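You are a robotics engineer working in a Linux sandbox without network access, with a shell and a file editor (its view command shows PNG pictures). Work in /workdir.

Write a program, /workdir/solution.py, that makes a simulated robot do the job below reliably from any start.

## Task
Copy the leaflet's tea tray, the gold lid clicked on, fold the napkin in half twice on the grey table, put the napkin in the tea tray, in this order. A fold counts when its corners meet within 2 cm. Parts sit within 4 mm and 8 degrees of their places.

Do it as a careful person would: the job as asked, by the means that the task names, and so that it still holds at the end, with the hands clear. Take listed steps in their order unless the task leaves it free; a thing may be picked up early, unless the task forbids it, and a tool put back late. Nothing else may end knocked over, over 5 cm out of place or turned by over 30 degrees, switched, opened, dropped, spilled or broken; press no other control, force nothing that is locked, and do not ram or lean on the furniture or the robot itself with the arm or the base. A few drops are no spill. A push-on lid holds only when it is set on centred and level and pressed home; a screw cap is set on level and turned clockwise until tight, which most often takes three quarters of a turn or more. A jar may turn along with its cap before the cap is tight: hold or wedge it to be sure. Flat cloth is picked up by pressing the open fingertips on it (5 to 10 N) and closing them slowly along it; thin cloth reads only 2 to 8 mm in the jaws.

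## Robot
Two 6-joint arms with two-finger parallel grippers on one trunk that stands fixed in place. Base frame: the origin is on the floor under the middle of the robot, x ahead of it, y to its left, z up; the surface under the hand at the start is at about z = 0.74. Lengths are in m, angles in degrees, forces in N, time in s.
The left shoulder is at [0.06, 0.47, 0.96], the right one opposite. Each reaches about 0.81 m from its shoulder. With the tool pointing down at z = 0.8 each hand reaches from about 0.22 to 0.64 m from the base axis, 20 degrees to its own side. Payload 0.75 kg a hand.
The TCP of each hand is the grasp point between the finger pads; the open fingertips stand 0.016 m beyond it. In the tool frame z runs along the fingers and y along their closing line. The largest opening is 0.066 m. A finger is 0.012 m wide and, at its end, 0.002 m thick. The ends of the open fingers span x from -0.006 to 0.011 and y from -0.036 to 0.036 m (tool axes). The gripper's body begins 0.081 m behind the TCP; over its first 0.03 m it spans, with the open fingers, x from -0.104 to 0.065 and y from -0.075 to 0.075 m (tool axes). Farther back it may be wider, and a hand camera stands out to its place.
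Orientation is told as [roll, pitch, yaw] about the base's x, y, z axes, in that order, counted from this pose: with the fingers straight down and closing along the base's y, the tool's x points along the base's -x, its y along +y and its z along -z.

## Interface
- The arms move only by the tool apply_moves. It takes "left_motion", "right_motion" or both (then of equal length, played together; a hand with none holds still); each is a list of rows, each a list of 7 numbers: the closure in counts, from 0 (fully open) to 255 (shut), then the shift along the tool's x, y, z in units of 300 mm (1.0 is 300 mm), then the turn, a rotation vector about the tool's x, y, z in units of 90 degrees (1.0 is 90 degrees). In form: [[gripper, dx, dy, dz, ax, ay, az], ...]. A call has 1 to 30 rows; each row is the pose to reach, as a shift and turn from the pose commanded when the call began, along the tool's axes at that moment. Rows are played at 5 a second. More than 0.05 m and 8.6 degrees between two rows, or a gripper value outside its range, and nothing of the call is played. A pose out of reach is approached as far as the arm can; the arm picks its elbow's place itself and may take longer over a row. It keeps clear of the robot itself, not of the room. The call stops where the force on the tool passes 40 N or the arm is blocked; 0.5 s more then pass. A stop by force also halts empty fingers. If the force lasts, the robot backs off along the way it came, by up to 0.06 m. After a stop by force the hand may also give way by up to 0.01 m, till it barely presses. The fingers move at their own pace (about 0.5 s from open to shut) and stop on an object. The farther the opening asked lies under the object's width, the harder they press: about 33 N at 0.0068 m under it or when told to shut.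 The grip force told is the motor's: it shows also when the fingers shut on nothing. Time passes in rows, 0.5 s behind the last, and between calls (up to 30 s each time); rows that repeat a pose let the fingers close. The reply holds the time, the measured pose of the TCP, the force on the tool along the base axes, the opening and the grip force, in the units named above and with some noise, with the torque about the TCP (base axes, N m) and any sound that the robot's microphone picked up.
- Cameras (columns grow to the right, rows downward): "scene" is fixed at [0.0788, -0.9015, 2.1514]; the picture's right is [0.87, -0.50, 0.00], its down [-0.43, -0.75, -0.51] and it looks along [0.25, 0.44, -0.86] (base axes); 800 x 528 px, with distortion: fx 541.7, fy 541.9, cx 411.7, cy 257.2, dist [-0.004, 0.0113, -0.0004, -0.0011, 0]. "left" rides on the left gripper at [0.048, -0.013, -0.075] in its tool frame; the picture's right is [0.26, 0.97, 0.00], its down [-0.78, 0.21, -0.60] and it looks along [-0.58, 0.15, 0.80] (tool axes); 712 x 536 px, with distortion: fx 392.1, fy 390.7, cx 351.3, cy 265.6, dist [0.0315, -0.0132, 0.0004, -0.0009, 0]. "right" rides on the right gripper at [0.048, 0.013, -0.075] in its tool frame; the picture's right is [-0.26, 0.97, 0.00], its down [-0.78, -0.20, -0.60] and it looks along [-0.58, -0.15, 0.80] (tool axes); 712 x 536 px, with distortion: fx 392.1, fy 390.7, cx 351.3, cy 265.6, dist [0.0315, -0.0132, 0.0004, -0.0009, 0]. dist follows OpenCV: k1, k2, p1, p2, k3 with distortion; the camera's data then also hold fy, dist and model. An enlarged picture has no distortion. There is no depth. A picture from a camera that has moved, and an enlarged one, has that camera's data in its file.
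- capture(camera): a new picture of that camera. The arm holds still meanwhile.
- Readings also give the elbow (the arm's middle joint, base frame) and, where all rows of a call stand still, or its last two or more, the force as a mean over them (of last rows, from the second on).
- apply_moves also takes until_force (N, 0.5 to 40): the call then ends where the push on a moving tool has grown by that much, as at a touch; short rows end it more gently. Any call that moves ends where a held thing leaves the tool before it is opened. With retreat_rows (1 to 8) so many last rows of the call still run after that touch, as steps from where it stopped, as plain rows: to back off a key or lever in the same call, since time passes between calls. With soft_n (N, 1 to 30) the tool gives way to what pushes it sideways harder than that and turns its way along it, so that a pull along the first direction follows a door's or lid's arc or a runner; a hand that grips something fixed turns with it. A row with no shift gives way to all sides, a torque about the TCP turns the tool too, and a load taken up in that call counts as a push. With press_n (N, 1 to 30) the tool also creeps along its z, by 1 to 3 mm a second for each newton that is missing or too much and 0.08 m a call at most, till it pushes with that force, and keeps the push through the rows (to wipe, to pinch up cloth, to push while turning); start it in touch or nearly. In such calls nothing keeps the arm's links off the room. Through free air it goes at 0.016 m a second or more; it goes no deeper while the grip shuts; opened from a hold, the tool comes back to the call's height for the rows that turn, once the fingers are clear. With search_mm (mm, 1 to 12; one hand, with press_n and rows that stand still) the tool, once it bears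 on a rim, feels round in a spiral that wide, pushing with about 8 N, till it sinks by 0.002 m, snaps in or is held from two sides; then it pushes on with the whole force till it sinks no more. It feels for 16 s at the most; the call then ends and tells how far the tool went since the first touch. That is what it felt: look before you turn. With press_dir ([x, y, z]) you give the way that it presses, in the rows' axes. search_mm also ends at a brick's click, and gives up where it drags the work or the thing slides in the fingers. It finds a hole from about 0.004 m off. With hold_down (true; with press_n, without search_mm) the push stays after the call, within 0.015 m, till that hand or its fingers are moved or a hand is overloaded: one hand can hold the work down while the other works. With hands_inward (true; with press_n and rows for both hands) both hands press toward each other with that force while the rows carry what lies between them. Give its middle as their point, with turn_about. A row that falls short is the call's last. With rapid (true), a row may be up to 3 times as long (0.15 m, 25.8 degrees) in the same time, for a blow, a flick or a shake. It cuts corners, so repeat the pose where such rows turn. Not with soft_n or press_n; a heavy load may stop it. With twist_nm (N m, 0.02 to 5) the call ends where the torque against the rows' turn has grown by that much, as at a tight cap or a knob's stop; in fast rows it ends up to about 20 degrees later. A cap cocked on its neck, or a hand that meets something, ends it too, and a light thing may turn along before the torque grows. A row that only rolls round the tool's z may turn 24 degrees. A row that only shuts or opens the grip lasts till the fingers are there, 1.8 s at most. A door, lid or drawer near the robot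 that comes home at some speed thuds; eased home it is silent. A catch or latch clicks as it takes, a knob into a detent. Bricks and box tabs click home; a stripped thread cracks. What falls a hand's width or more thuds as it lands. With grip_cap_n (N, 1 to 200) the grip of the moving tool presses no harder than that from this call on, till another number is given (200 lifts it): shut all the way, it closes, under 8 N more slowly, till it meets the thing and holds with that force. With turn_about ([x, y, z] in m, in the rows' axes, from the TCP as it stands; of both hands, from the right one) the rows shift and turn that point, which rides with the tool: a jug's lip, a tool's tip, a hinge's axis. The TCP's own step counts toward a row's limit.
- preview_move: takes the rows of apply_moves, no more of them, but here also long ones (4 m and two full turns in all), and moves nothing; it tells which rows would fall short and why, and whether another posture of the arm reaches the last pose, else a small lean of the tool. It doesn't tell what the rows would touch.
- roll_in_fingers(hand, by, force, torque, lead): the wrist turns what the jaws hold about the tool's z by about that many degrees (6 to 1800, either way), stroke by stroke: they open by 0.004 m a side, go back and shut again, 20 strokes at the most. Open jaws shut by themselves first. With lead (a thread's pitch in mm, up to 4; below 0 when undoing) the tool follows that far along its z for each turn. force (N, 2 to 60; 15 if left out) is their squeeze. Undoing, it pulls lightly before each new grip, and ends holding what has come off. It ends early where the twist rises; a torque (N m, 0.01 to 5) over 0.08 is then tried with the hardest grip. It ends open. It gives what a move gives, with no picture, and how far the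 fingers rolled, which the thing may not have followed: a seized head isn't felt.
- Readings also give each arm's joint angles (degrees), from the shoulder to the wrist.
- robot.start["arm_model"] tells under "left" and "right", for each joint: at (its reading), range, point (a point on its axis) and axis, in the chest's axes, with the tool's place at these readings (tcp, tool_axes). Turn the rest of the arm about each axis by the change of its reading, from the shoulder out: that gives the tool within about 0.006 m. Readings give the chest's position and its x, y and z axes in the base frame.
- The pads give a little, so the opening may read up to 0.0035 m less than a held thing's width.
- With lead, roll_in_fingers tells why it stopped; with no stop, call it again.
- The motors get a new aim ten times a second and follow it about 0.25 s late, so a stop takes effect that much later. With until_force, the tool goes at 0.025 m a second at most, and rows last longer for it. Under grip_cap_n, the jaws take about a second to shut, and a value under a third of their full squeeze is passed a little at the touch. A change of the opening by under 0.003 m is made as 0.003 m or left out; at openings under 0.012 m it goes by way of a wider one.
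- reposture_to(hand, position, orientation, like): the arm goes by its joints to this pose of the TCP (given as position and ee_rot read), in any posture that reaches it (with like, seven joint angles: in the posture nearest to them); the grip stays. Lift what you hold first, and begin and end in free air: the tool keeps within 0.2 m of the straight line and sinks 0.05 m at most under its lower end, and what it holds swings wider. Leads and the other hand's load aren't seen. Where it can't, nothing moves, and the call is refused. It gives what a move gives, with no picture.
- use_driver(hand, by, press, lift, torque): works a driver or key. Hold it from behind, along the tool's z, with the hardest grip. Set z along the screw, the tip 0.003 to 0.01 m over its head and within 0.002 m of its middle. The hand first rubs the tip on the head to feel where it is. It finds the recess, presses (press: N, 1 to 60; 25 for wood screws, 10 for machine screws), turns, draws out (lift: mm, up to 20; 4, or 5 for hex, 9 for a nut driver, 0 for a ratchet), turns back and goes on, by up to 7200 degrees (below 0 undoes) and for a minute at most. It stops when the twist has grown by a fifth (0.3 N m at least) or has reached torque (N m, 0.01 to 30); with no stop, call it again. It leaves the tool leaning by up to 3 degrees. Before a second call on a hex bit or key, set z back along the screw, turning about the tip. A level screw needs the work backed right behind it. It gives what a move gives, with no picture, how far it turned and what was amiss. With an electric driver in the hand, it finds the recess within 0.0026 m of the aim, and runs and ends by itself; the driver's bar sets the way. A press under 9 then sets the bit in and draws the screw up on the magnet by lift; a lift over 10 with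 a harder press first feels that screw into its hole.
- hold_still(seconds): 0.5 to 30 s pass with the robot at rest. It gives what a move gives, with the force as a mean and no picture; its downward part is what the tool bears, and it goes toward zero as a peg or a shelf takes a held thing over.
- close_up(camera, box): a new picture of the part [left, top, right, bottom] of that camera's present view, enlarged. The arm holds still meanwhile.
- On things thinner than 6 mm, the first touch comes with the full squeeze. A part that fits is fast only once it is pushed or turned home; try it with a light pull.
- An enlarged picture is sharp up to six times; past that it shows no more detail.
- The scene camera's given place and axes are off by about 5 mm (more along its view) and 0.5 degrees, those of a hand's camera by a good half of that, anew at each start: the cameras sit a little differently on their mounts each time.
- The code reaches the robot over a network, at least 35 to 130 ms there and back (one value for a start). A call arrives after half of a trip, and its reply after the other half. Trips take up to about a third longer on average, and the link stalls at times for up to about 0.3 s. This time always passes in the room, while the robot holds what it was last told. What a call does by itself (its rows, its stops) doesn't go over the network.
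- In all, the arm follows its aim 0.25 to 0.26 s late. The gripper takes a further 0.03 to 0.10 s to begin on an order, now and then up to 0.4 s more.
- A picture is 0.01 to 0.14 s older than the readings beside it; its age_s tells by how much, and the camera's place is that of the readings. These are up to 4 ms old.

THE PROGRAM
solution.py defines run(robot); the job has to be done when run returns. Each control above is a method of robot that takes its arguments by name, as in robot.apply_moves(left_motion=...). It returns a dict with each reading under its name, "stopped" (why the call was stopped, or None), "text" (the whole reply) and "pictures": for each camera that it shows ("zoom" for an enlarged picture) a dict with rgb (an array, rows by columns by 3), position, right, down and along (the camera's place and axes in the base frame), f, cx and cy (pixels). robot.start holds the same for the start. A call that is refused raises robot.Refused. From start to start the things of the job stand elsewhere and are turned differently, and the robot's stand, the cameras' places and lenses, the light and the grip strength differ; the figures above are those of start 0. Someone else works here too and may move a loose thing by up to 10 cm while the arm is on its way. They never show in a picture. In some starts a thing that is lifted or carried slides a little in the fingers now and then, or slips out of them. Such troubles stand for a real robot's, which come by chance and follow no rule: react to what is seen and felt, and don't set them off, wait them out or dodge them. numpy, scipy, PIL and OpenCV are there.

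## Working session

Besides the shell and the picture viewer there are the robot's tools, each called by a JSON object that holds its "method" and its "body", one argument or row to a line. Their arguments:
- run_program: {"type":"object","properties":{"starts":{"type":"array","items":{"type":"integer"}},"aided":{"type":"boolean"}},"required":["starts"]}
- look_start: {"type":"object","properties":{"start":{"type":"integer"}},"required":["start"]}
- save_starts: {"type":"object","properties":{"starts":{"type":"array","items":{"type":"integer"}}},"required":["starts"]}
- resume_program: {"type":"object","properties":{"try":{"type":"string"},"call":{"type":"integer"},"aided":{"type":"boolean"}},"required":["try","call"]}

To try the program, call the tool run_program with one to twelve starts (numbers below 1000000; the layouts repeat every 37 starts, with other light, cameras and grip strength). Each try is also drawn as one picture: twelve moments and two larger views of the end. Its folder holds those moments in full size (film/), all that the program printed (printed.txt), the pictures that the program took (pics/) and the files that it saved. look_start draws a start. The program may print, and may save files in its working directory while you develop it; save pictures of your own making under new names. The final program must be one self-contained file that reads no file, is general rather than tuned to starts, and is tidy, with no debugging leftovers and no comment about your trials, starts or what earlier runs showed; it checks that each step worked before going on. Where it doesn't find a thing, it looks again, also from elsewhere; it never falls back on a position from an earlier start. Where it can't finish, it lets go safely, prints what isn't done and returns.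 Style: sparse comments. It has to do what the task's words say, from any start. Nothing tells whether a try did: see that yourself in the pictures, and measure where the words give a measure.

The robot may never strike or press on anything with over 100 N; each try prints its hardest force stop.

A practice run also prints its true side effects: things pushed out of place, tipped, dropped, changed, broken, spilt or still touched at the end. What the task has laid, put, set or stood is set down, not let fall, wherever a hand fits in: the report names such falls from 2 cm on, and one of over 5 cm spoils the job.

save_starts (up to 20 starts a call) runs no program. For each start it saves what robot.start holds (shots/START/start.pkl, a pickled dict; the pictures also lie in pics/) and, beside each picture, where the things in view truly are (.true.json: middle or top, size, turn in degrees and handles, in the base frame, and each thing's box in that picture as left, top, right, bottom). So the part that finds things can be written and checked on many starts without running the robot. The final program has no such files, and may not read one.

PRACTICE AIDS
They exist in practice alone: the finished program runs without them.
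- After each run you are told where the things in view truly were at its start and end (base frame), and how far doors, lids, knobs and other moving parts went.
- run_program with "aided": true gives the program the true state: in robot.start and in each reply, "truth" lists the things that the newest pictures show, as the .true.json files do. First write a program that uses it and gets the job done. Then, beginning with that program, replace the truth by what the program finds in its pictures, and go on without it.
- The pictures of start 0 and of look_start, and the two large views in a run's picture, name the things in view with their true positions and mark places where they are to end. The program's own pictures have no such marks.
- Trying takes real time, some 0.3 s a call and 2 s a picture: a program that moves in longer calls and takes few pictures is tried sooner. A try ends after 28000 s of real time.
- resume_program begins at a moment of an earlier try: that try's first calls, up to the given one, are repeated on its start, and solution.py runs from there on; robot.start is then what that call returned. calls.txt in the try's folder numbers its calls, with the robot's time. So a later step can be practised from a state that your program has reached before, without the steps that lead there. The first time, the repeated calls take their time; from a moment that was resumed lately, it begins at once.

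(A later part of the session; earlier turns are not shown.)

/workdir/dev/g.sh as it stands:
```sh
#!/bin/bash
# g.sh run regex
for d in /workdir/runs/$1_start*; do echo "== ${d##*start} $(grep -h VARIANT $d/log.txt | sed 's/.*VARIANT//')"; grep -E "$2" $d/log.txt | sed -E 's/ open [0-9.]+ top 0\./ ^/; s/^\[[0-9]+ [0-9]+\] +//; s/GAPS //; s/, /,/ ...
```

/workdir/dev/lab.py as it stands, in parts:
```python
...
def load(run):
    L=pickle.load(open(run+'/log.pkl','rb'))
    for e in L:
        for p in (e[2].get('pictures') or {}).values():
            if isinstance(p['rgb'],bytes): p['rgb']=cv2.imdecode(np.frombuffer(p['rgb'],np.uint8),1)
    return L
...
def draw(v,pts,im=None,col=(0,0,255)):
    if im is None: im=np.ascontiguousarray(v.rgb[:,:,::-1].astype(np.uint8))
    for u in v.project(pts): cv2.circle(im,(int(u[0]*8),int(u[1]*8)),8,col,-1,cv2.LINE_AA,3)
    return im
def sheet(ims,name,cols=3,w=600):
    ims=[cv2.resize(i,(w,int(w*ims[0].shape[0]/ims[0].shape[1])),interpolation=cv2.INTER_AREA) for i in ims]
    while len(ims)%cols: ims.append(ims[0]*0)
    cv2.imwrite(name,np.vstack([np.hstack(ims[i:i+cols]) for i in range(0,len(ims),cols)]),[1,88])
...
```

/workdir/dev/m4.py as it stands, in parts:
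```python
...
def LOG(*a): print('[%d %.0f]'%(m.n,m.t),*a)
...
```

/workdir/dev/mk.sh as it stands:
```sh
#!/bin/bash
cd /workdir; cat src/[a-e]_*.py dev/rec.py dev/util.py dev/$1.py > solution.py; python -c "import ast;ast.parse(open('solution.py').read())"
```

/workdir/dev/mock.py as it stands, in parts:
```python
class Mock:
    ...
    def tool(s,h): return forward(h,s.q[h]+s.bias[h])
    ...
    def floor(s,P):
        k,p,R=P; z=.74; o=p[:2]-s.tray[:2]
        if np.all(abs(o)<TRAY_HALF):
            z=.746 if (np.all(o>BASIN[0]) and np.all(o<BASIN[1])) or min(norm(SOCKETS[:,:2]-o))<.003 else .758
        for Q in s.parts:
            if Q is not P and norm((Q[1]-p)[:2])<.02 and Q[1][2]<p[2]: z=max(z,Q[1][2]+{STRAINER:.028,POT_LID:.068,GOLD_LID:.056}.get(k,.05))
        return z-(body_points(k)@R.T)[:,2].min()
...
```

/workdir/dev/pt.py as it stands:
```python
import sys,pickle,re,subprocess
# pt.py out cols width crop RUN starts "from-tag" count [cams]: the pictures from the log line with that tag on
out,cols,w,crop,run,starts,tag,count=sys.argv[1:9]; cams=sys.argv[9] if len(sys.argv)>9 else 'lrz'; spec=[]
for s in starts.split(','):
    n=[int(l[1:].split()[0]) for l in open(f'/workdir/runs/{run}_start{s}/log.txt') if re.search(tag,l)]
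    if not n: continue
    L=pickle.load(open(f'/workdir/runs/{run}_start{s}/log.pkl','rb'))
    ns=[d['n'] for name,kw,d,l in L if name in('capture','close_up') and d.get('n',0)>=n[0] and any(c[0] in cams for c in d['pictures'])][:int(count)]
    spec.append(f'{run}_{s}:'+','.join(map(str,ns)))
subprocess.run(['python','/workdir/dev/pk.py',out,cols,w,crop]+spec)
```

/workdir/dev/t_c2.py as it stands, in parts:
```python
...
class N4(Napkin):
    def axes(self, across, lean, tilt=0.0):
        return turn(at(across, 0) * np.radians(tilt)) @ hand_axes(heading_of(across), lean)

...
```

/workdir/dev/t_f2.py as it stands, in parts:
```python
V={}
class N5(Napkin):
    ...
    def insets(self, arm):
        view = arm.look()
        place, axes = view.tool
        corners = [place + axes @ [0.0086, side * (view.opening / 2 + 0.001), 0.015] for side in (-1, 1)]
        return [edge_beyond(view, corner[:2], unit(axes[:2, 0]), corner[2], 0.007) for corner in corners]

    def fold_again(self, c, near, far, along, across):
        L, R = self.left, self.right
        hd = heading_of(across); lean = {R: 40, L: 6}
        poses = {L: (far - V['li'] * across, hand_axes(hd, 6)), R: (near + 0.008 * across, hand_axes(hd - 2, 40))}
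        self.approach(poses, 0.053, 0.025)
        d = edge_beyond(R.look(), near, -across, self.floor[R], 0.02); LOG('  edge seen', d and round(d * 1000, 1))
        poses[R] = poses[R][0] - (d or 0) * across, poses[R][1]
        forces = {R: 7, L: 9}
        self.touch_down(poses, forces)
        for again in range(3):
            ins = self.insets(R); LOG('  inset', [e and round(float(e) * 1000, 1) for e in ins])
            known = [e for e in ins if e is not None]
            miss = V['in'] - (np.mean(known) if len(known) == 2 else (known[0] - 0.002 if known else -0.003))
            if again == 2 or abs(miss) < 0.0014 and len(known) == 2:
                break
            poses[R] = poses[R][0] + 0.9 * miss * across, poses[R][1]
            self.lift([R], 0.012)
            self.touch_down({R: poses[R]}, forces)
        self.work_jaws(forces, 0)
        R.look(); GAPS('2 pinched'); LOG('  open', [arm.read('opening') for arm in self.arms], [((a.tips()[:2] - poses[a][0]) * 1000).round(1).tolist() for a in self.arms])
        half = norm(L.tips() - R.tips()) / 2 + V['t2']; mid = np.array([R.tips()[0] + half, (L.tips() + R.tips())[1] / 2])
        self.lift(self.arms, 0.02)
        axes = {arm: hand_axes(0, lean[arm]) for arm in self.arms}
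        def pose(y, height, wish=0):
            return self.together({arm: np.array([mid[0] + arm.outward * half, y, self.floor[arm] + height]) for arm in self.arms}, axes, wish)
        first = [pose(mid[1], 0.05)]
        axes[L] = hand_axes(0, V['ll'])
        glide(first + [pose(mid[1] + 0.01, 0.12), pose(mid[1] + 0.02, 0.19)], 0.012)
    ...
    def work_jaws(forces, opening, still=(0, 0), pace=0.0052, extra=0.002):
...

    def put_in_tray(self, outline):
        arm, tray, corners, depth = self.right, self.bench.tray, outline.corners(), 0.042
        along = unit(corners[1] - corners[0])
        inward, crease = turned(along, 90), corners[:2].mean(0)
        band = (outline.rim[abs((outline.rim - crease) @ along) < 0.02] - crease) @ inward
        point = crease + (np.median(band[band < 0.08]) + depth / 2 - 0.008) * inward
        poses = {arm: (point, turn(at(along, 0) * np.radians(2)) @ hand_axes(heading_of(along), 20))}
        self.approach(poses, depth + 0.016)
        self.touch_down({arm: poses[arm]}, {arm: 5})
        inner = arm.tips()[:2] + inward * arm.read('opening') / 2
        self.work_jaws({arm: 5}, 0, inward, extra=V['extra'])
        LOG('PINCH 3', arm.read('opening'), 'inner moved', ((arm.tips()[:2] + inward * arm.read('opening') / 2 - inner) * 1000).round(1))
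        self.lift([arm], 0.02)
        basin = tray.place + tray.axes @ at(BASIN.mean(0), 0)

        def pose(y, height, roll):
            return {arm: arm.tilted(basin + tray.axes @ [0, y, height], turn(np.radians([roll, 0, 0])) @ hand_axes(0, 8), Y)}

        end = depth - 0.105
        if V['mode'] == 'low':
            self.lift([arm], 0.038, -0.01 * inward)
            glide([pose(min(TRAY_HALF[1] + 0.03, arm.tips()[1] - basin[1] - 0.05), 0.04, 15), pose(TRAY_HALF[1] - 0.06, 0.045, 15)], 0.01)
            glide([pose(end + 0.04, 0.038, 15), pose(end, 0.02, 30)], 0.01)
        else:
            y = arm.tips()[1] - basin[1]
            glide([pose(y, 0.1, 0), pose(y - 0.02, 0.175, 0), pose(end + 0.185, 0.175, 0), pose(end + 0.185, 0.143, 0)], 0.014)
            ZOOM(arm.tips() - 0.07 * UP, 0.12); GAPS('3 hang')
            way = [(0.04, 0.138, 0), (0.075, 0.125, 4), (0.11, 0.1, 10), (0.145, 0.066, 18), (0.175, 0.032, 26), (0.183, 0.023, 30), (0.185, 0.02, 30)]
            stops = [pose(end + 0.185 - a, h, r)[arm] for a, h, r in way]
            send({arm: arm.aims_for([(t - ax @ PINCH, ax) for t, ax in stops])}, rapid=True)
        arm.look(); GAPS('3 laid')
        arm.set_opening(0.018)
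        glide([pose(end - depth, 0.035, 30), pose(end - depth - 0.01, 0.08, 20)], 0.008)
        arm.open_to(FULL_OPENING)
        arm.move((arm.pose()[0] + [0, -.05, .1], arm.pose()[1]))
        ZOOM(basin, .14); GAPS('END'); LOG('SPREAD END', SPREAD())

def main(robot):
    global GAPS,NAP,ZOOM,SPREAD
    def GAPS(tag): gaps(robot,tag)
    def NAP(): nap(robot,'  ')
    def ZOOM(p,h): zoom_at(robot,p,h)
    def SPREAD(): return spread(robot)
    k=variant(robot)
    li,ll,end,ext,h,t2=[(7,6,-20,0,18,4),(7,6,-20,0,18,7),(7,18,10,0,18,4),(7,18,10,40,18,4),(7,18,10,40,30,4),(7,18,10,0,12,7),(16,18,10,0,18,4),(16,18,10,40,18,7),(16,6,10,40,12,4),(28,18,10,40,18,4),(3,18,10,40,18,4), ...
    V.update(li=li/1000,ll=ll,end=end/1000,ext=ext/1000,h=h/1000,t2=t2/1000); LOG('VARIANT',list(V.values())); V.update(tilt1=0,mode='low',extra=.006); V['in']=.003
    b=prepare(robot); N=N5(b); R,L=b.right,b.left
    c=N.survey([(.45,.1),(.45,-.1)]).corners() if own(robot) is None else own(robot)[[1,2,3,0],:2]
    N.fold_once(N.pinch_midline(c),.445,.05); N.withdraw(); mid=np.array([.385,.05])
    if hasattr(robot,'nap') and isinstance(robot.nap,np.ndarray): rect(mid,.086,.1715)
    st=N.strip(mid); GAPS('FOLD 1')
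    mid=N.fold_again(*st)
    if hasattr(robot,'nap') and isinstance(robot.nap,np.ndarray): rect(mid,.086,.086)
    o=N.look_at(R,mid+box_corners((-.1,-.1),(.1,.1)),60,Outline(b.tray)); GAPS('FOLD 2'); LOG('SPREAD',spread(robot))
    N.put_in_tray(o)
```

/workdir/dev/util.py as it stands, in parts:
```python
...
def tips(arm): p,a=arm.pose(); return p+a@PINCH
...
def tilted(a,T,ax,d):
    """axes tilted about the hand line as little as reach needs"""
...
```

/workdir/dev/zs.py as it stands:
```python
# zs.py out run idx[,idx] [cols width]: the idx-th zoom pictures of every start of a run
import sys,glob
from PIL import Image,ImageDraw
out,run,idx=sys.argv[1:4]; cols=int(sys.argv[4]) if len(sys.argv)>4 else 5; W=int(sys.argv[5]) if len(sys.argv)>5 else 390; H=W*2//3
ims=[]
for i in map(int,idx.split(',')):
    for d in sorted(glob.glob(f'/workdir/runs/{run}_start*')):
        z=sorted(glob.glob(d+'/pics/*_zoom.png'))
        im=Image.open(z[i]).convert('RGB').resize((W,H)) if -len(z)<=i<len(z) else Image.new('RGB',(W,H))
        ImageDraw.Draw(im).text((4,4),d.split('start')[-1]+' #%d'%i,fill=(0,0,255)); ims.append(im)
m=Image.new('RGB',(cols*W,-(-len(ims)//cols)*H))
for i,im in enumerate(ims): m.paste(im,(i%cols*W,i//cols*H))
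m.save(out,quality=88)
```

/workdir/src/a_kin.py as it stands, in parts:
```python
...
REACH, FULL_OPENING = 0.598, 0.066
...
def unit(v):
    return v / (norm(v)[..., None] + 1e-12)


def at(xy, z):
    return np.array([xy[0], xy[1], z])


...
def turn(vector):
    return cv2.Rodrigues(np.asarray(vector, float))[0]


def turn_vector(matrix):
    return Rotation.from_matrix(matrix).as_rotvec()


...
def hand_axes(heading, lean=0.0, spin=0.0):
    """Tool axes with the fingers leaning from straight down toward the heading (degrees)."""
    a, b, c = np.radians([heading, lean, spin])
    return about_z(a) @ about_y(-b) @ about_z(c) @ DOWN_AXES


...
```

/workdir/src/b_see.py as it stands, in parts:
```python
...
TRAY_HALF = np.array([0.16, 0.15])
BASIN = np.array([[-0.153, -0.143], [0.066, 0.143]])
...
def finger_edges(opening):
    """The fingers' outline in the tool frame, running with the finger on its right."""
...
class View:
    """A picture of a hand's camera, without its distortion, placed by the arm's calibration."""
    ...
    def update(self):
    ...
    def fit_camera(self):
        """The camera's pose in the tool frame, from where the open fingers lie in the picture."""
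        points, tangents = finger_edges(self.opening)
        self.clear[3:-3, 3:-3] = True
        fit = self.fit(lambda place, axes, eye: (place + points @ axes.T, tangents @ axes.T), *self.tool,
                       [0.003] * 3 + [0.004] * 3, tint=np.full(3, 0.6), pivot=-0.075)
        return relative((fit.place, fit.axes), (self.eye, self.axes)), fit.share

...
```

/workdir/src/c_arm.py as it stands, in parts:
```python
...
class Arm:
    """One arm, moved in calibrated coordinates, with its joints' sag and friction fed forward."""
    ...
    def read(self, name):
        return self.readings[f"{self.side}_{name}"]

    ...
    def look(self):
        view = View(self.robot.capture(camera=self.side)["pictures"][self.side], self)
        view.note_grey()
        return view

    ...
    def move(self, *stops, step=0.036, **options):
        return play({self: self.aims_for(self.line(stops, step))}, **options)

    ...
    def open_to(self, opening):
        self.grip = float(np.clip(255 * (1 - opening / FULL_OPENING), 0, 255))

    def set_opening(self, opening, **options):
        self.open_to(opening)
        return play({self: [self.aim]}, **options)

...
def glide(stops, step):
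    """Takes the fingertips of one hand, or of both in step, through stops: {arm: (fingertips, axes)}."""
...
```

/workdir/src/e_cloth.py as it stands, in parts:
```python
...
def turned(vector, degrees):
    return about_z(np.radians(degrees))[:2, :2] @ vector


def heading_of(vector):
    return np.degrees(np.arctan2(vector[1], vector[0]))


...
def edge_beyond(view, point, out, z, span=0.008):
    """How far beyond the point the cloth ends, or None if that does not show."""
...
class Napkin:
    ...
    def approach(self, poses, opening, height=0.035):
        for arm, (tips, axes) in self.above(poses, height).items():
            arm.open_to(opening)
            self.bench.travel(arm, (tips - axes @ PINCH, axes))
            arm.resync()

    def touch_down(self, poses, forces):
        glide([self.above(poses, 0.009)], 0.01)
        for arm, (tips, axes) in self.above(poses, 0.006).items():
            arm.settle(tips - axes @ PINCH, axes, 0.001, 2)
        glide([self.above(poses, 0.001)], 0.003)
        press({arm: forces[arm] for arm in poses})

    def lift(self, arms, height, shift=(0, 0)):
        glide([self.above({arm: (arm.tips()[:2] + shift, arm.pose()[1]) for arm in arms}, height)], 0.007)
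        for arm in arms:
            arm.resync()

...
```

```bash
cd /workdir; dev/g.sh 039 "FOLD 1|inset|  open|hang0|2 laid|dragged|FOLD 2|END G|STOP|tilts" 100 | grep -v "^VARIANT" | sed -E 's/,-?[0-9]\]/]/g'
```

```text
== 12  [0.007, 6, -0.02, 0.0, 0.018, 0.004]
FOLD 1 [[4,-6],[6,-6],[-10,-344],[-8,-344]] ^754
inset [3.8,8.6]
inset [0.2,5.4]
call 60 STOPPED stopped in row 8 (left hand): the held thing left the tool; the commanded pose is no
open [0.007,0.0017] [[-0.4,-2.1],[2.1]]
2 hang0 [[-29,-25],[-8,-3,-12],[-20,-40,23],[1,-18]] ^956
open [0.002,0.0017] 0
2 laid [[-42,-19],[-9,81],[-28,-101],[5,-1]] ^794
tilts 32 -10
FOLD 2 [[-41,-19],[-9,81],[-27,-101],[5,-1]] ^789
END [[-35,-7],[5,43],[-37,-45],[3,5]] ^79
== 123  [0.007, 18, 0.01, 0.04, 0.018, 0.004]
FOLD 1 [[8,-15],[13,-14],[-21,-344],[-16,-343]] ^762
inset [6.2,10.6]
inset [0.2,4.2]
open [0.0015] [[1.8,-1.8],[-0.6,4.4]]
2 hang0 [[-3,-18],[16,7],[82,-108],[101,-83]] ^936
open [0.0015] 0
2 laid [[19,4],[-11,40],[174,-51],[144,-15]] ^781
tilts 44 5
2 dragged [[34,20],[-8,36],[169,-48],[127,-32]] ^78
tilts -6
FOLD 2 [[34,20],[-7,36],[169,-49],[128,-33]] ^78
call 93 STOPPED stopped in row 3 (right hand): the force on the tool passed its limit at 46 N (the r
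END [[5,-16],[-4,12,-10],[224,64],[215,92]] ^778
== 160  [0.007, 18, 0.01, 0.04, 0.03, 0.004]
FOLD 1 [[3,-8],[6,-7],[-7,-344],[-4,-343]] ^755
inset [1.4,5.8]
open [0.0054] [[0.9,-1.6],[1.6,3.9]]
2 hang0 [[-3,-15],[19,-1],[-2,-107],[20,-93]] ^939
open [0.0014] 0
2 laid [[-13,-7],[66,3],[-82,-89],[-3,-79]] ^786
tilts 43 8
2 dragged [[0,-1],[59,9],[-87,-60],[-28,-50]] ^785
tilts -4
FOLD 2 [[-1,-1],[59,9],[-88,-60],[-28,-50]] ^783
call 91 STOPPED stopped in row 3 (right hand): the force on the tool passed its limit at 43 N (the r
END [[-3,3],[31,36],[-45,-41],[-11,-8]] ^787
== 197  [0.007, 18, 0.01, 0.0, 0.012, 0.007]
FOLD 1 [[4,-7],[6,-8],[-9,-343],[-7,-344]] ^755
inset [0.6]
open [0.0093,0.0077] [[1.4,-1.9],[0.7,5.5]]
2 hang0 [[-7,0],[-8,0],[24,-30],[23,-30]] ^946
open [0.0019,0.0015] 0
call 59 STOPPED stopped in row 4 (right hand): the held thing left the tool; the commanded pose is n
2 laid [[6,-14],[5,8],[20,-59],[19,-37]] ^802
tilts 44 5
FOLD 2 [[7,-14],[4,7],[22,-58],[19,-37]] ^801
call 84 STOPPED stopped in row 3 (right hand): the force on the tool passed its limit at 44 N (the r
END [[8,-15],[6,12],[19,-64],[17,-37]] ^799
== 234  [0.016, 18, 0.01, 0.0, 0.018, 0.004]
FOLD 1 [[6,-7],[6,-6],[-17,-344],[-17,-343]] ^754
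inset [3.4,8.6]
inset [0.2,4.6]
open [0.0038,0.0062] [[1,-1.7],[1.3,5.3]]
2 hang0 [[6,-1],[-6,6],[11,-40],[-1,-33]] ^943
open [0.0017,0.0017] 0
2 laid [[8,-5],[1,9],[3,-12],[-4,2]] ^777
tilts 44 8
FOLD 2 [[8,-5],[1,9],[3,-12],[-4,2]] ^776
END [[14,5],[1,8],[11,18],[-2,21]] ^778
== 271  [0.016, 18, 0.01, 0.04, 0.018, 0.007]
FOLD 1 [[9,-6],[8,-7],[-13,-343],[-14,-344]] ^756
inset [3.4]
inset [0.2,4.2]
call 60 STOPPED stopped in row 5 (left hand): the held thing left the tool; the commanded pose is no
call 62 STOPPED stopped in row 5 (left hand): the held thing left the tool; the commanded pose is no
open [0.0017,0.0045] [[3.3,-2.4],[1.7,7.9]]
call 66 STOPPED stopped in row 5 (right hand): the held thing left the tool; the commanded pose is n
2 hang0 [[-8,13],[32,10],[26,-83],[66,-86]] ^943
open [0.0017] 0
2 laid [[-12,25],[28,46],[40,-52],[80,-31]] ^78
tilts 44 5
2 dragged [[-7,43],[23,53],[39,-45],[69,-35]] ^778
tilts -6
FOLD 2 [[-6,43],[23,54],[40,-47],[69,-36]] ^777
call 96 STOPPED stopped in row 3 (right hand): the force on the tool passed its limit at 44 N (the r
END [[-17,-32],[16,48],[172,75,-19],[205,155,-21]] ^784
== 308  [0.016, 6, 0.01, 0.04, 0.012, 0.004]
FOLD 1 [[4,-7],[5,-7],[-17,-344],[-16,-344]] ^755
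inset [3.8]
inset [-0.2]
open [0.005,0.0065] [[0.3,-1.2],[1.1,4.8]]
2 hang0 [[6,-2],[-8,4],[12,-34],[-2,-28]] ^946
open [0.0018,0.0018] 0
2 laid [[8,-4],[-7,9],[10,-11],[-5,2]] ^773
tilts 44 -2
2 dragged [[8,-4],[-8,8],[11,-10],[-5,2]] ^773
tilts -13
FOLD 2 [[8,-4],[-7,9],[10,-11],[-5,2]] ^77
END [[15,8],[-4,1],[9,13],[-10,6]] ^786
== 345  [0.028, 18, 0.01, 0.04, 0.018, 0.004]
FOLD 1 [[6,-7],[5,-8],[-10,-343],[-11,-344]] ^755
inset [3.4,8.2]
inset [0.6]
open [0.0111,0.006] [[0.1,-0.7],[0.4,3.7]]
call 71 STOPPED stopped in row 4 (right hand): the held thing left the tool; the commanded pose is n
2 hang0 [[9,-11],[30,-3,-10],[-3,-86,10],[18,-78]] ^953
open [0.0108] 0
2 laid [[3,-13],[49,4],[-22,-128],[24,-111]] ^786
tilts 43 10
2 dragged [[15,-1],[55,4],[-28,-107],[12,-102]] ^78
tilts -1
FOLD 2 [[14,-1],[55,6],[-28,-103],[13,-96]] ^78
call 103 STOPPED stopped in row 4 (right hand): the force on the tool passed its limit at 43 N (the 
END [[15,17],[-9,30],[23,-18],[-1,-5]] ^785
== 382  [0.003, 18, 0.01, 0.04, 0.018, 0.004]
FOLD 1 [[3,-8],[7,-8],[-7,-344],[-3,-344]] ^755
inset [3.4,9.4]
inset [0]
open [0.0098,0.0022] [[0.2],[0.8,4.7]]
2 hang0 [[-25,-1,19],[9,2,-20],[-22,-52,34],[12,-49]] ^945
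open [0.002,0.0017] 0
2 laid [[-27,-22],[4,92],[-17,-115],[14,-1]] ^783
tilts 43 6
2 dragged [[-27,-23],[-2,91],[-11,-114],[14,0]] ^78
tilts -5
FOLD 2 [[-26,-24],[-2,91],[-10,-115],[14,0]] ^78
END [[-10,-7],[-11,25],[13,-31],[12,1]] ^78
== 419  [0.007, 6, 0.01, 0.04, 0.018, 0.004]
FOLD 1 [[4,-6],[6,-6],[-13,-343],[-11,-343]] ^755
inset [3.8,8.2]
inset [0.2,3.8]
call 62 STOPPED stopped in row 7 (left hand): the held thing left the tool; the commanded pose is no
open [0.0081] [[2.4,-4.2],[0.5,4.4]]
2 hang0 [[2,30],[0,-21],[30,-59],[28,-110]] ^948
open [0.002] 0
2 laid [[36,28],[17,16],[40,-34,-10],[21,-46]] ^793
tilts 43 -3
2 dragged [[36,30],[15,24],[43,-33,-11],[22,-39]] ^792
tilts -14
FOLD 2 [[35,30],[15,23],[42,-33],[22,-40]] ^791
END [[30,-20,16],[43,8,18],[-22,-26],[-9,2]] ^788
== 49  [0.007, 6, -0.02, 0.0, 0.018, 0.007]
FOLD 1 [[10,-7],[6,-9],[-12,-342],[-16,-344]] ^755
inset [6.6,10.2]
inset [0.6,2.6]
open [0.0068] [[0],[-4,3.8]]
2 hang0 [[11,5],[12,-47,-17],[-20,-64,17],[-19,-116]] ^948
open [0.002] 0
2 laid [[82,6],[44,-61],[-19,-18],[-57,-85]] ^791
tilts 32 -12
FOLD 2 [[80,7],[45,-61],[-22,-19],[-57,-87]] ^79
END [[94,-7],[51,43],[-28,-19],[-71,31,-15]] ^788
== 86  [0.007, 18, 0.01, 0.0, 0.018, 0.004]
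FOLD 1 [[4,-7],[6,-7],[-6,-344],[-4,-344]] ^755
inset [3.8,9.4]
inset [0.6,5.8]
open [0.0048,0.0061] [[1.3,-2.9],[1.5,2.8]]
2 hang0 [[3,-1],[1,11],[-5,-34],[-7,-22]] ^945
open [0.0014,0.0017] 0
2 laid [[5,-8],[-2,0],[-5,-8],[-12,0]] ^78
tilts 44 6
FOLD 2 [[6,-7],[-2,-1],[-4,-6],[-12,0]] ^771
END [[7,1],[0,-1],[1,20],[-6,18]] ^77
```

```bash
cd /workdir && python dev/pt.py dev/n072.jpg 6 330 - 039 12,49,86,123,160,197,234,271,308,345,382,419 "2 pinched" 3 r
```

```text
36
```

View /workdir/dev/n072.jpg

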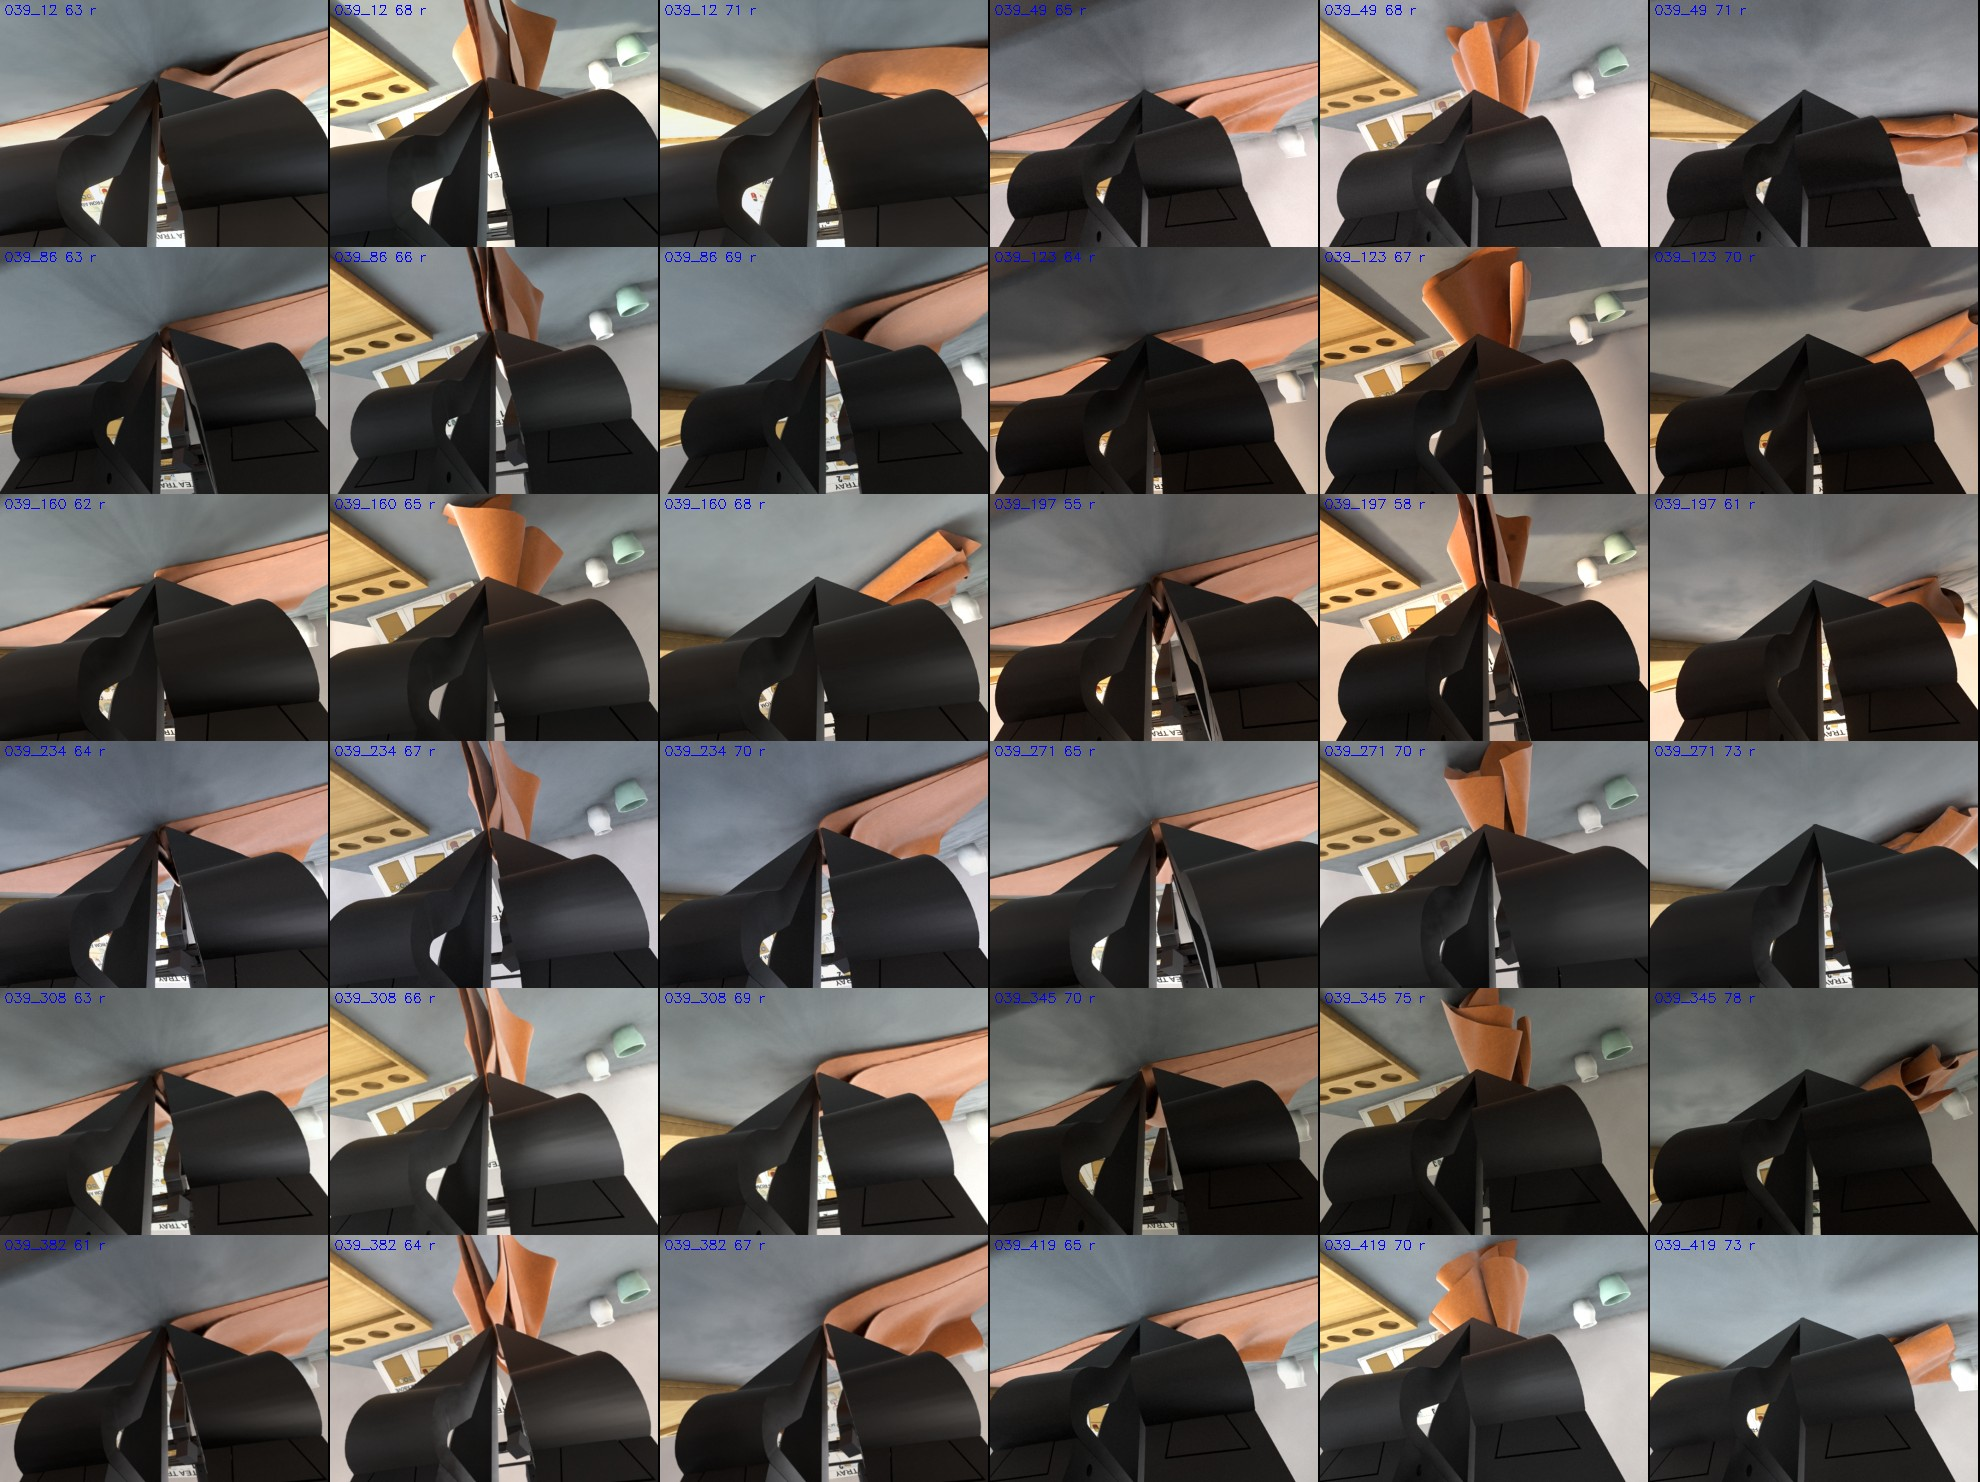

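```bash
cd /workdir && python dev/pt.py dev/n073.jpg 5 396 - 038 271,197,345,123 "3 pressed" 5 rz; python dev/zs.py dev/n074.jpg 039 -1 6 330
```

```text
20
```

View /workdir/dev/n073.jpg

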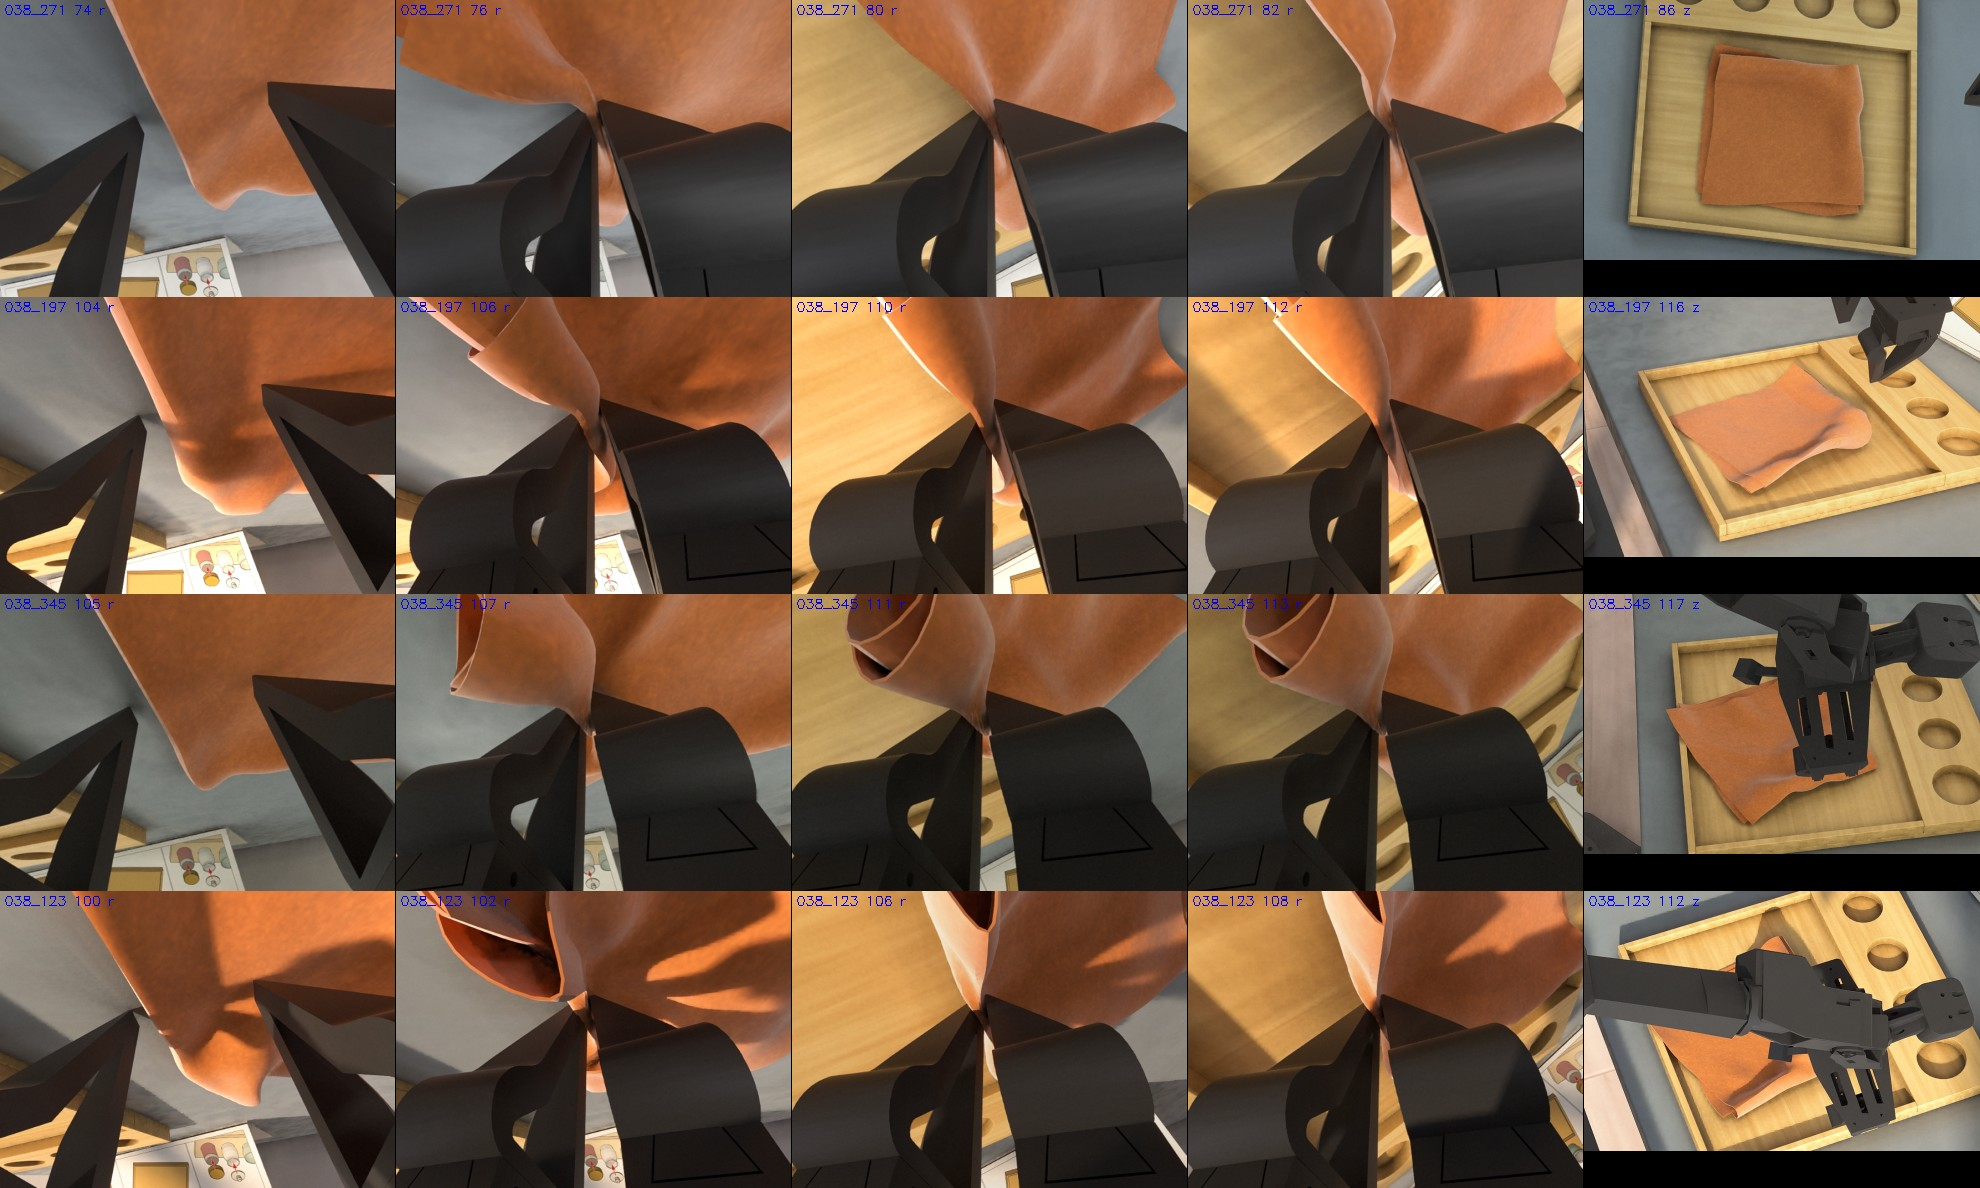

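```bash
cd /workdir && ls shots | wc -l; cat > dev/e27.py <<'E'
exec(open('/workdir/dev/lab.py').read())
class Rb: pass
import os
ims=[]
for s in sorted(map(int,os.listdir('shots'))):
    d=pickle.load(open(f'shots/{s}/start.pkl','rb')); r=Rb(); r.start=d; out=[]
    for side in('left','right'):
        a=Arm(r,d,side); sg=a.outward
        sight = np.array([[0.256 * sg, 0.967, 0], [-0.7755, 0.205 * sg, -0.597], [-0.577, 0.153 * sg, 0.802]]).T
        fitted=a.camera; a.camera=np.array([0.048, -0.013 * sg, -0.075]), turn(turn_vector(sight))
        v=View(d['pictures'][side],a); cam,share=v.fit_camera()
        out.append((round(share,2),((cam[0]-a.camera[0])*1000).round(1).tolist()))
        if share<.75:
            im=draw(v,v.tool[0]+finger_edges(v.opening)[0]@v.tool[1].T); a.camera=cam; v.update(); ims.append(draw(v,v.tool[0]+finger_edges(v.opening)[0]@v.tool[1].T,im,(0,255,0)))
    if min(o[0] for o in out)<.8 or s==49: print(s,out)
if ims: sheet(ims,'dev/n075.jpg',3,640)
E
python dev/e27.py
```

```text
46
49 [(np.float64(0.99), [0.9, -1.8, -3.3]), (np.float64(0.67), [3.6, 0.5, 0.4])]
```

View /workdir/dev/n075.jpg

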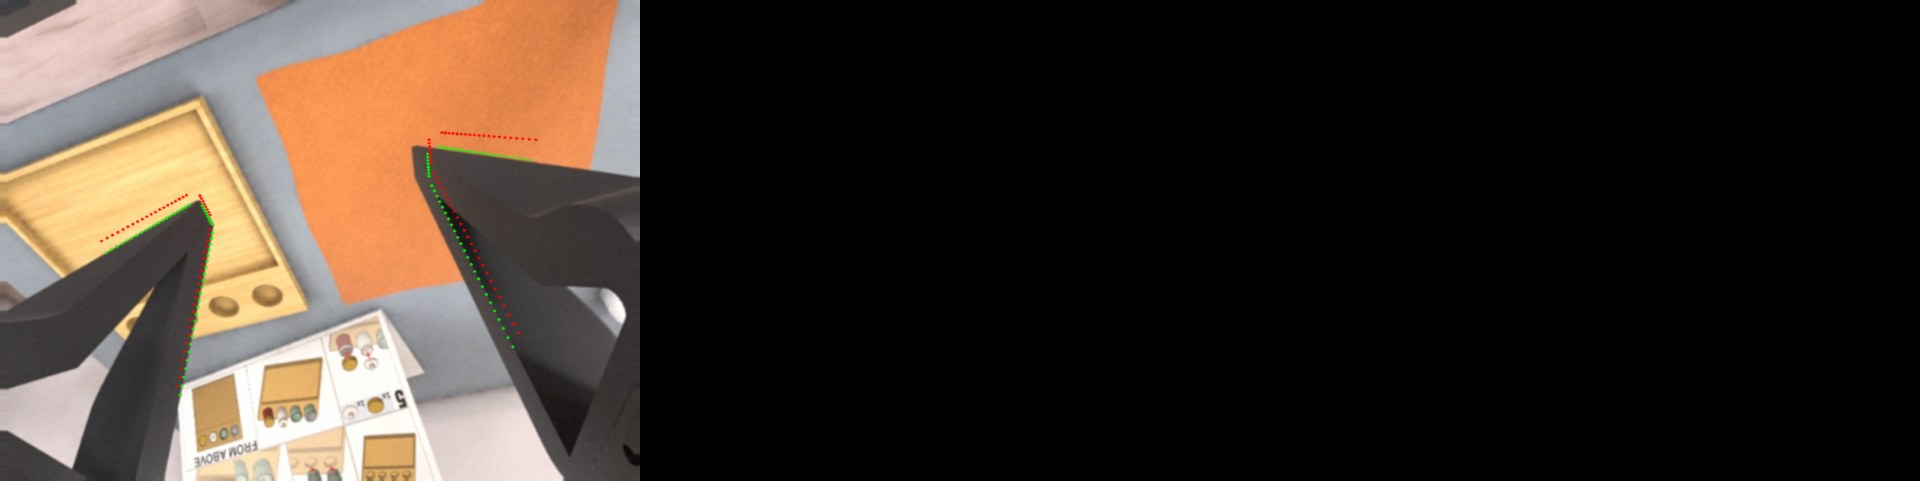

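```bash
cd /workdir && python - <<'E'
p='src/b_see.py'; s=open(p).read()
old='''        fit = self.fit(lambda place, axes, eye: (place + points @ axes.T, tangents @ axes.T), *self.tool,
                       [0.003] * 3 + [0.004] * 3, tint=np.full(3, 0.6), pivot=-0.075)
'''
new='''        fits = [self.fit(lambda place, axes, eye: (place + points @ axes.T, tangents @ axes.T), *self.tool,
                         [shift] * 3 + [0.004] * 3, tint=np.full(3, 0.6), pivot=-0.075) for shift in (0.003, 0.0045, 0.006, 0.008)]
        fit = next(fit for fit in fits if fit.share > max(other.share for other in fits) - 0.04)
'''
assert old in s; open(p,'w').write(s.replace(old,new))
E
sed -i 's/<.8 or s==49/<.93 or s==49/' dev/e27.py; python dev/e27.py
python - <<'E'
s=open('/workdir/dev/t_f2.py').read()
old=s[s.index("        poses = {L: (far - V['li']"):s.index("        self.work_jaws(forces, 0)\n        R.look(); GAPS('2 pinched')")]
new='''        yaw = 4
        poses = {L: (far - 0.016 * across, hand_axes(hd, 6)), R: (near + (V['in'] + 0.0022) * across, hand_axes(hd + yaw, 40))}
        self.approach(poses, 0.053, 0.025)
        d = edge_beyond(R.look(), near, -across, self.floor[R], 0.02); LOG('  edge seen', d and round(d * 1000, 1))
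        poses[R] = poses[R][0] - (d or 0) * across, poses[R][1]
        forces = {R: 7, L: 9}
        self.touch_down(poses, forces)
        for again in range(3):
            ins = self.insets(R); LOG('  inset', ' '.join(str(e and round(float(e) * 1000, 1)) for e in ins), 'yaw', round(yaw, 1))
            misses = V['in'] - np.array([-0.002 if e is None else e for e in ins])
            if again == 2 or abs(misses).max() < 0.0016:
                break
            yaw = np.clip(yaw + 0.8 * np.degrees((misses[0] - misses[1]) / 0.053), -4, 9)
            poses[R] = poses[R][0] + 0.85 * misses.mean() * across, hand_axes(hd + yaw, 40)
            self.lift([R], 0.012)
            self.touch_down({R: poses[R]}, forces)
'''
s=s.replace(old,new)
a=s.index('    def put_in_tray'); b=s.index('def main(')
s=s[:a]+'''    def put_in_tray(self, outline):
        arm, tray, corners, depth = self.right, self.bench.tray, outline.corners(), V['depth']
        along = unit(corners[1] - corners[0])
        inward, crease = turned(along, 90), corners[:2].mean(0) + V['off'] * along
        band = (outline.rim[abs((outline.rim - crease) @ along) < 0.02] - crease) @ inward
        point = crease + (np.median(band[band < 0.08]) + depth / 2 - 0.008) * inward
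        poses = {arm: (point, turn(at(along, 0) * np.radians(2)) @ hand_axes(heading_of(along), 20))}
        self.approach(poses, min(depth + 0.016, 0.066))
        self.touch_down({arm: poses[arm]}, {arm: 5})
        arm.look(); inner = arm.tips()[:2] + inward * arm.read('opening') / 2
        self.work_jaws({arm: 5}, 0, inward, extra=V['extra'])
        LOG('PINCH 3', arm.read('opening'), 'inner moved', ((arm.tips()[:2] + inward * arm.read('opening') / 2 - inner) * 1000).round(1)); arm.look(); GAPS('3 pinched')
        self.lift([arm], 0.02)
        basin = tray.place + tray.axes @ at(BASIN.mean(0), 0)

        def pose(y, height, roll):
            return {arm: arm.tilted(basin + tray.axes @ [V['off'], y, height], turn(np.radians([roll, 0, 0])) @ hand_axes(0, 8), Y)}

        end = depth - 0.105; r0, r1 = V['rolls']
        self.lift([arm], 0.038, -0.01 * inward)
        arm.look(); GAPS('3 lifted')
        glide([pose(min(TRAY_HALF[1] + 0.03, arm.tips()[1] - basin[1] - 0.05), 0.04, r0)], 0.01)
        arm.look(); GAPS('3 drawn')
        glide([pose(TRAY_HALF[1] - 0.06, 0.045, r0), pose(end + 0.04, 0.038, r0), pose(end, 0.02, r1)], 0.01)
        arm.look(); GAPS('3 laid')
        arm.set_opening(0.018)
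        glide([pose(end - depth, 0.03, r1), pose(end - depth - 0.01, 0.08, r1)], 0.008)
        arm.open_to(FULL_OPENING)
        arm.move((arm.pose()[0] + [0, -.05, .1], arm.pose()[1]))
        ZOOM(basin, .14); GAPS('END'); LOG('SPREAD END', SPREAD())

'''+s[b:]
a=s.index('    li,ll,end,ext'); b=s.index('    b=prepare')
s=s[:a]+'''    row=[(3.5,3,42,2,0,(15,30)),(4.5,3,30,2,0,(15,30)),(5.5,3,42,2,-20,(15,30)),(3.5,4,30,6,0,(0,10)),(4.5,4,42,6,0,(0,10)),(5.5,4,42,2,0,(0,10)),(3.5,3,50,2,0,(0,10)),(4.5,3,30,2,-20,(0,10)),(5.5,3,30,2,0,(0,10)),(3.5,4,42,2,-20,(0,10)),(4.5,4,42,2,0,(-10,0)),(4.5,3,42,2,15,(0,10))][k]
    V.update(zip(('in','t2','depth','extra','off'),np.array(row[:5])/1000)); V.update(rolls=row[5],tilt1=0,ll=18,end=.01,ext=0,h=.016); LOG('VARIANT',row)
'''+s[b:]
open('/workdir/dev/t_g2.py','w').write(s)
E
for k in 2 10; do K=$k python dev/m4.py 49 t_g2 2>&1 | grep -vE "corners|length|bulge|GAPS" | cut -c1-200 | tail -22; done
```

```text
21 [(np.float64(0.92), [1.0, -1.6, 0.3]), (np.float64(0.98), [0.0, 2.2, 0.1])]
49 [(np.float64(0.99), [0.9, -1.8, -3.3]), (np.float64(0.98), [5.6, 3.8, -6.0])]
[36 64] PINCH 1 [(0.002, np.float64(0.7386)), (0.002, np.float64(0.7386))]
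[50 116] FOLD 1 [[344.0, 110.0, 1055.0], [417.0, -331.0, 935.0]] [-10, 0]
[53 123]   edge seen 1.8
[59 133]   inset 6.2 -0.4 yaw 4
[65 139]   inset 5.4 3.8 yaw -1.7
[71 146]   inset 5.4 5.4 yaw -3.1
[73 151] 2 pinched [[446.0, 60.0, 740.0], [305.0, 39.0, 743.0]] [4, 39]
[73 151]   open [0.002, 0.002] [[-9.8, 9.2], [-4.0, -10.7]]
[76 162] 2 hang0 [[454.0, 70.0, 929.0], [305.0, 70.0, 929.0]] [18, 40]
[76 162]   open [0.002, 0.002] 0
[79 175] 2 laid [[454.0, 10.0, 755.0], [305.0, 10.0, 755.0]] [18, 40]
[79 175]   tilts 44 8
[86 194] FOLD 2 [[417.0, 331.0, 935.0], [382.0, -51.0, 1026.0]] [0, -2]
[86 194] SPREAD None
[93 207] PINCH 3 0.002 inner moved [ 1.2 -2.7]
[94 207] 3 pinched [[417.0, 331.0, 935.0], [355.0, 24.0, 741.0]] [0, 19]
[97 210] 3 lifted [[417.0, 331.0, 935.0], [355.0, 13.0, 777.0]] [0, 19]
[99 213] 3 drawn [[417.0, 331.0, 935.0], [375.0, -104.0, 780.0]] [0, 8]
[101 220] 3 laid [[417.0, 331.0, 935.0], [376.0, -347.0, 760.0]] [0, 8]
[104 226] END [[417.0, 331.0, 935.0], [376.0, -449.0, 920.0]] [0, 8]
[104 226] SPREAD END None
real 13.304456949234009 sim 226.2000000000001 calls 104
[36 64] PINCH 1 [(0.002, np.float64(0.7386)), (0.002, np.float64(0.7386))]
[50 116] FOLD 1 [[344.0, 110.0, 1055.0], [417.0, -331.0, 935.0]] [-10, 0]
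[53 123]   edge seen 2.2
[59 133]   inset 5.0 -1.8 yaw 4
[65 139]   inset 4.2 2.6 yaw -1.9
[71 146]   inset 4.6 4.6 yaw -3.3
[73 151] 2 pinched [[446.0, 60.0, 740.0], [304.0, 40.0, 743.0]] [4, 39]
[73 151]   open [0.002, 0.002] [[-9.8, 9.2], [-4.0, -10.6]]
[76 162] 2 hang0 [[456.0, 70.0, 929.0], [304.0, 70.0, 929.0]] [18, 40]
[76 162]   open [0.002, 0.002] 0
[79 175] 2 laid [[456.0, 10.0, 755.0], [304.0, 10.0, 755.0]] [18, 40]
[79 175]   tilts 44 7
[86 194] FOLD 2 [[417.0, 331.0, 935.0], [382.0, -51.0, 1026.0]] [0, -2]
[86 194] SPREAD None
[93 207] PINCH 3 0.002 inner moved [ 1.3 -2.5]
[94 207] 3 pinched [[417.0, 331.0, 935.0], [374.0, 23.0, 741.0]] [0, 19]
[97 210] 3 lifted [[417.0, 331.0, 935.0], [375.0, 13.0, 777.0]] [0, 19]
[99 213] 3 drawn [[417.0, 331.0, 935.0], [395.0, -104.0, 780.0]] [0, 8]
[101 220] 3 laid [[417.0, 331.0, 935.0], [396.0, -347.0, 760.0]] [0, 8]
[104 226] END [[417.0, 331.0, 935.0], [396.0, -449.0, 920.0]] [0, 8]
[104 226] SPREAD END None
real 13.045769929885864 sim 226.2000000000001 calls 104
```

```bash
cd /workdir && dev/mk.sh t_g2
```

```text
(no output)
```

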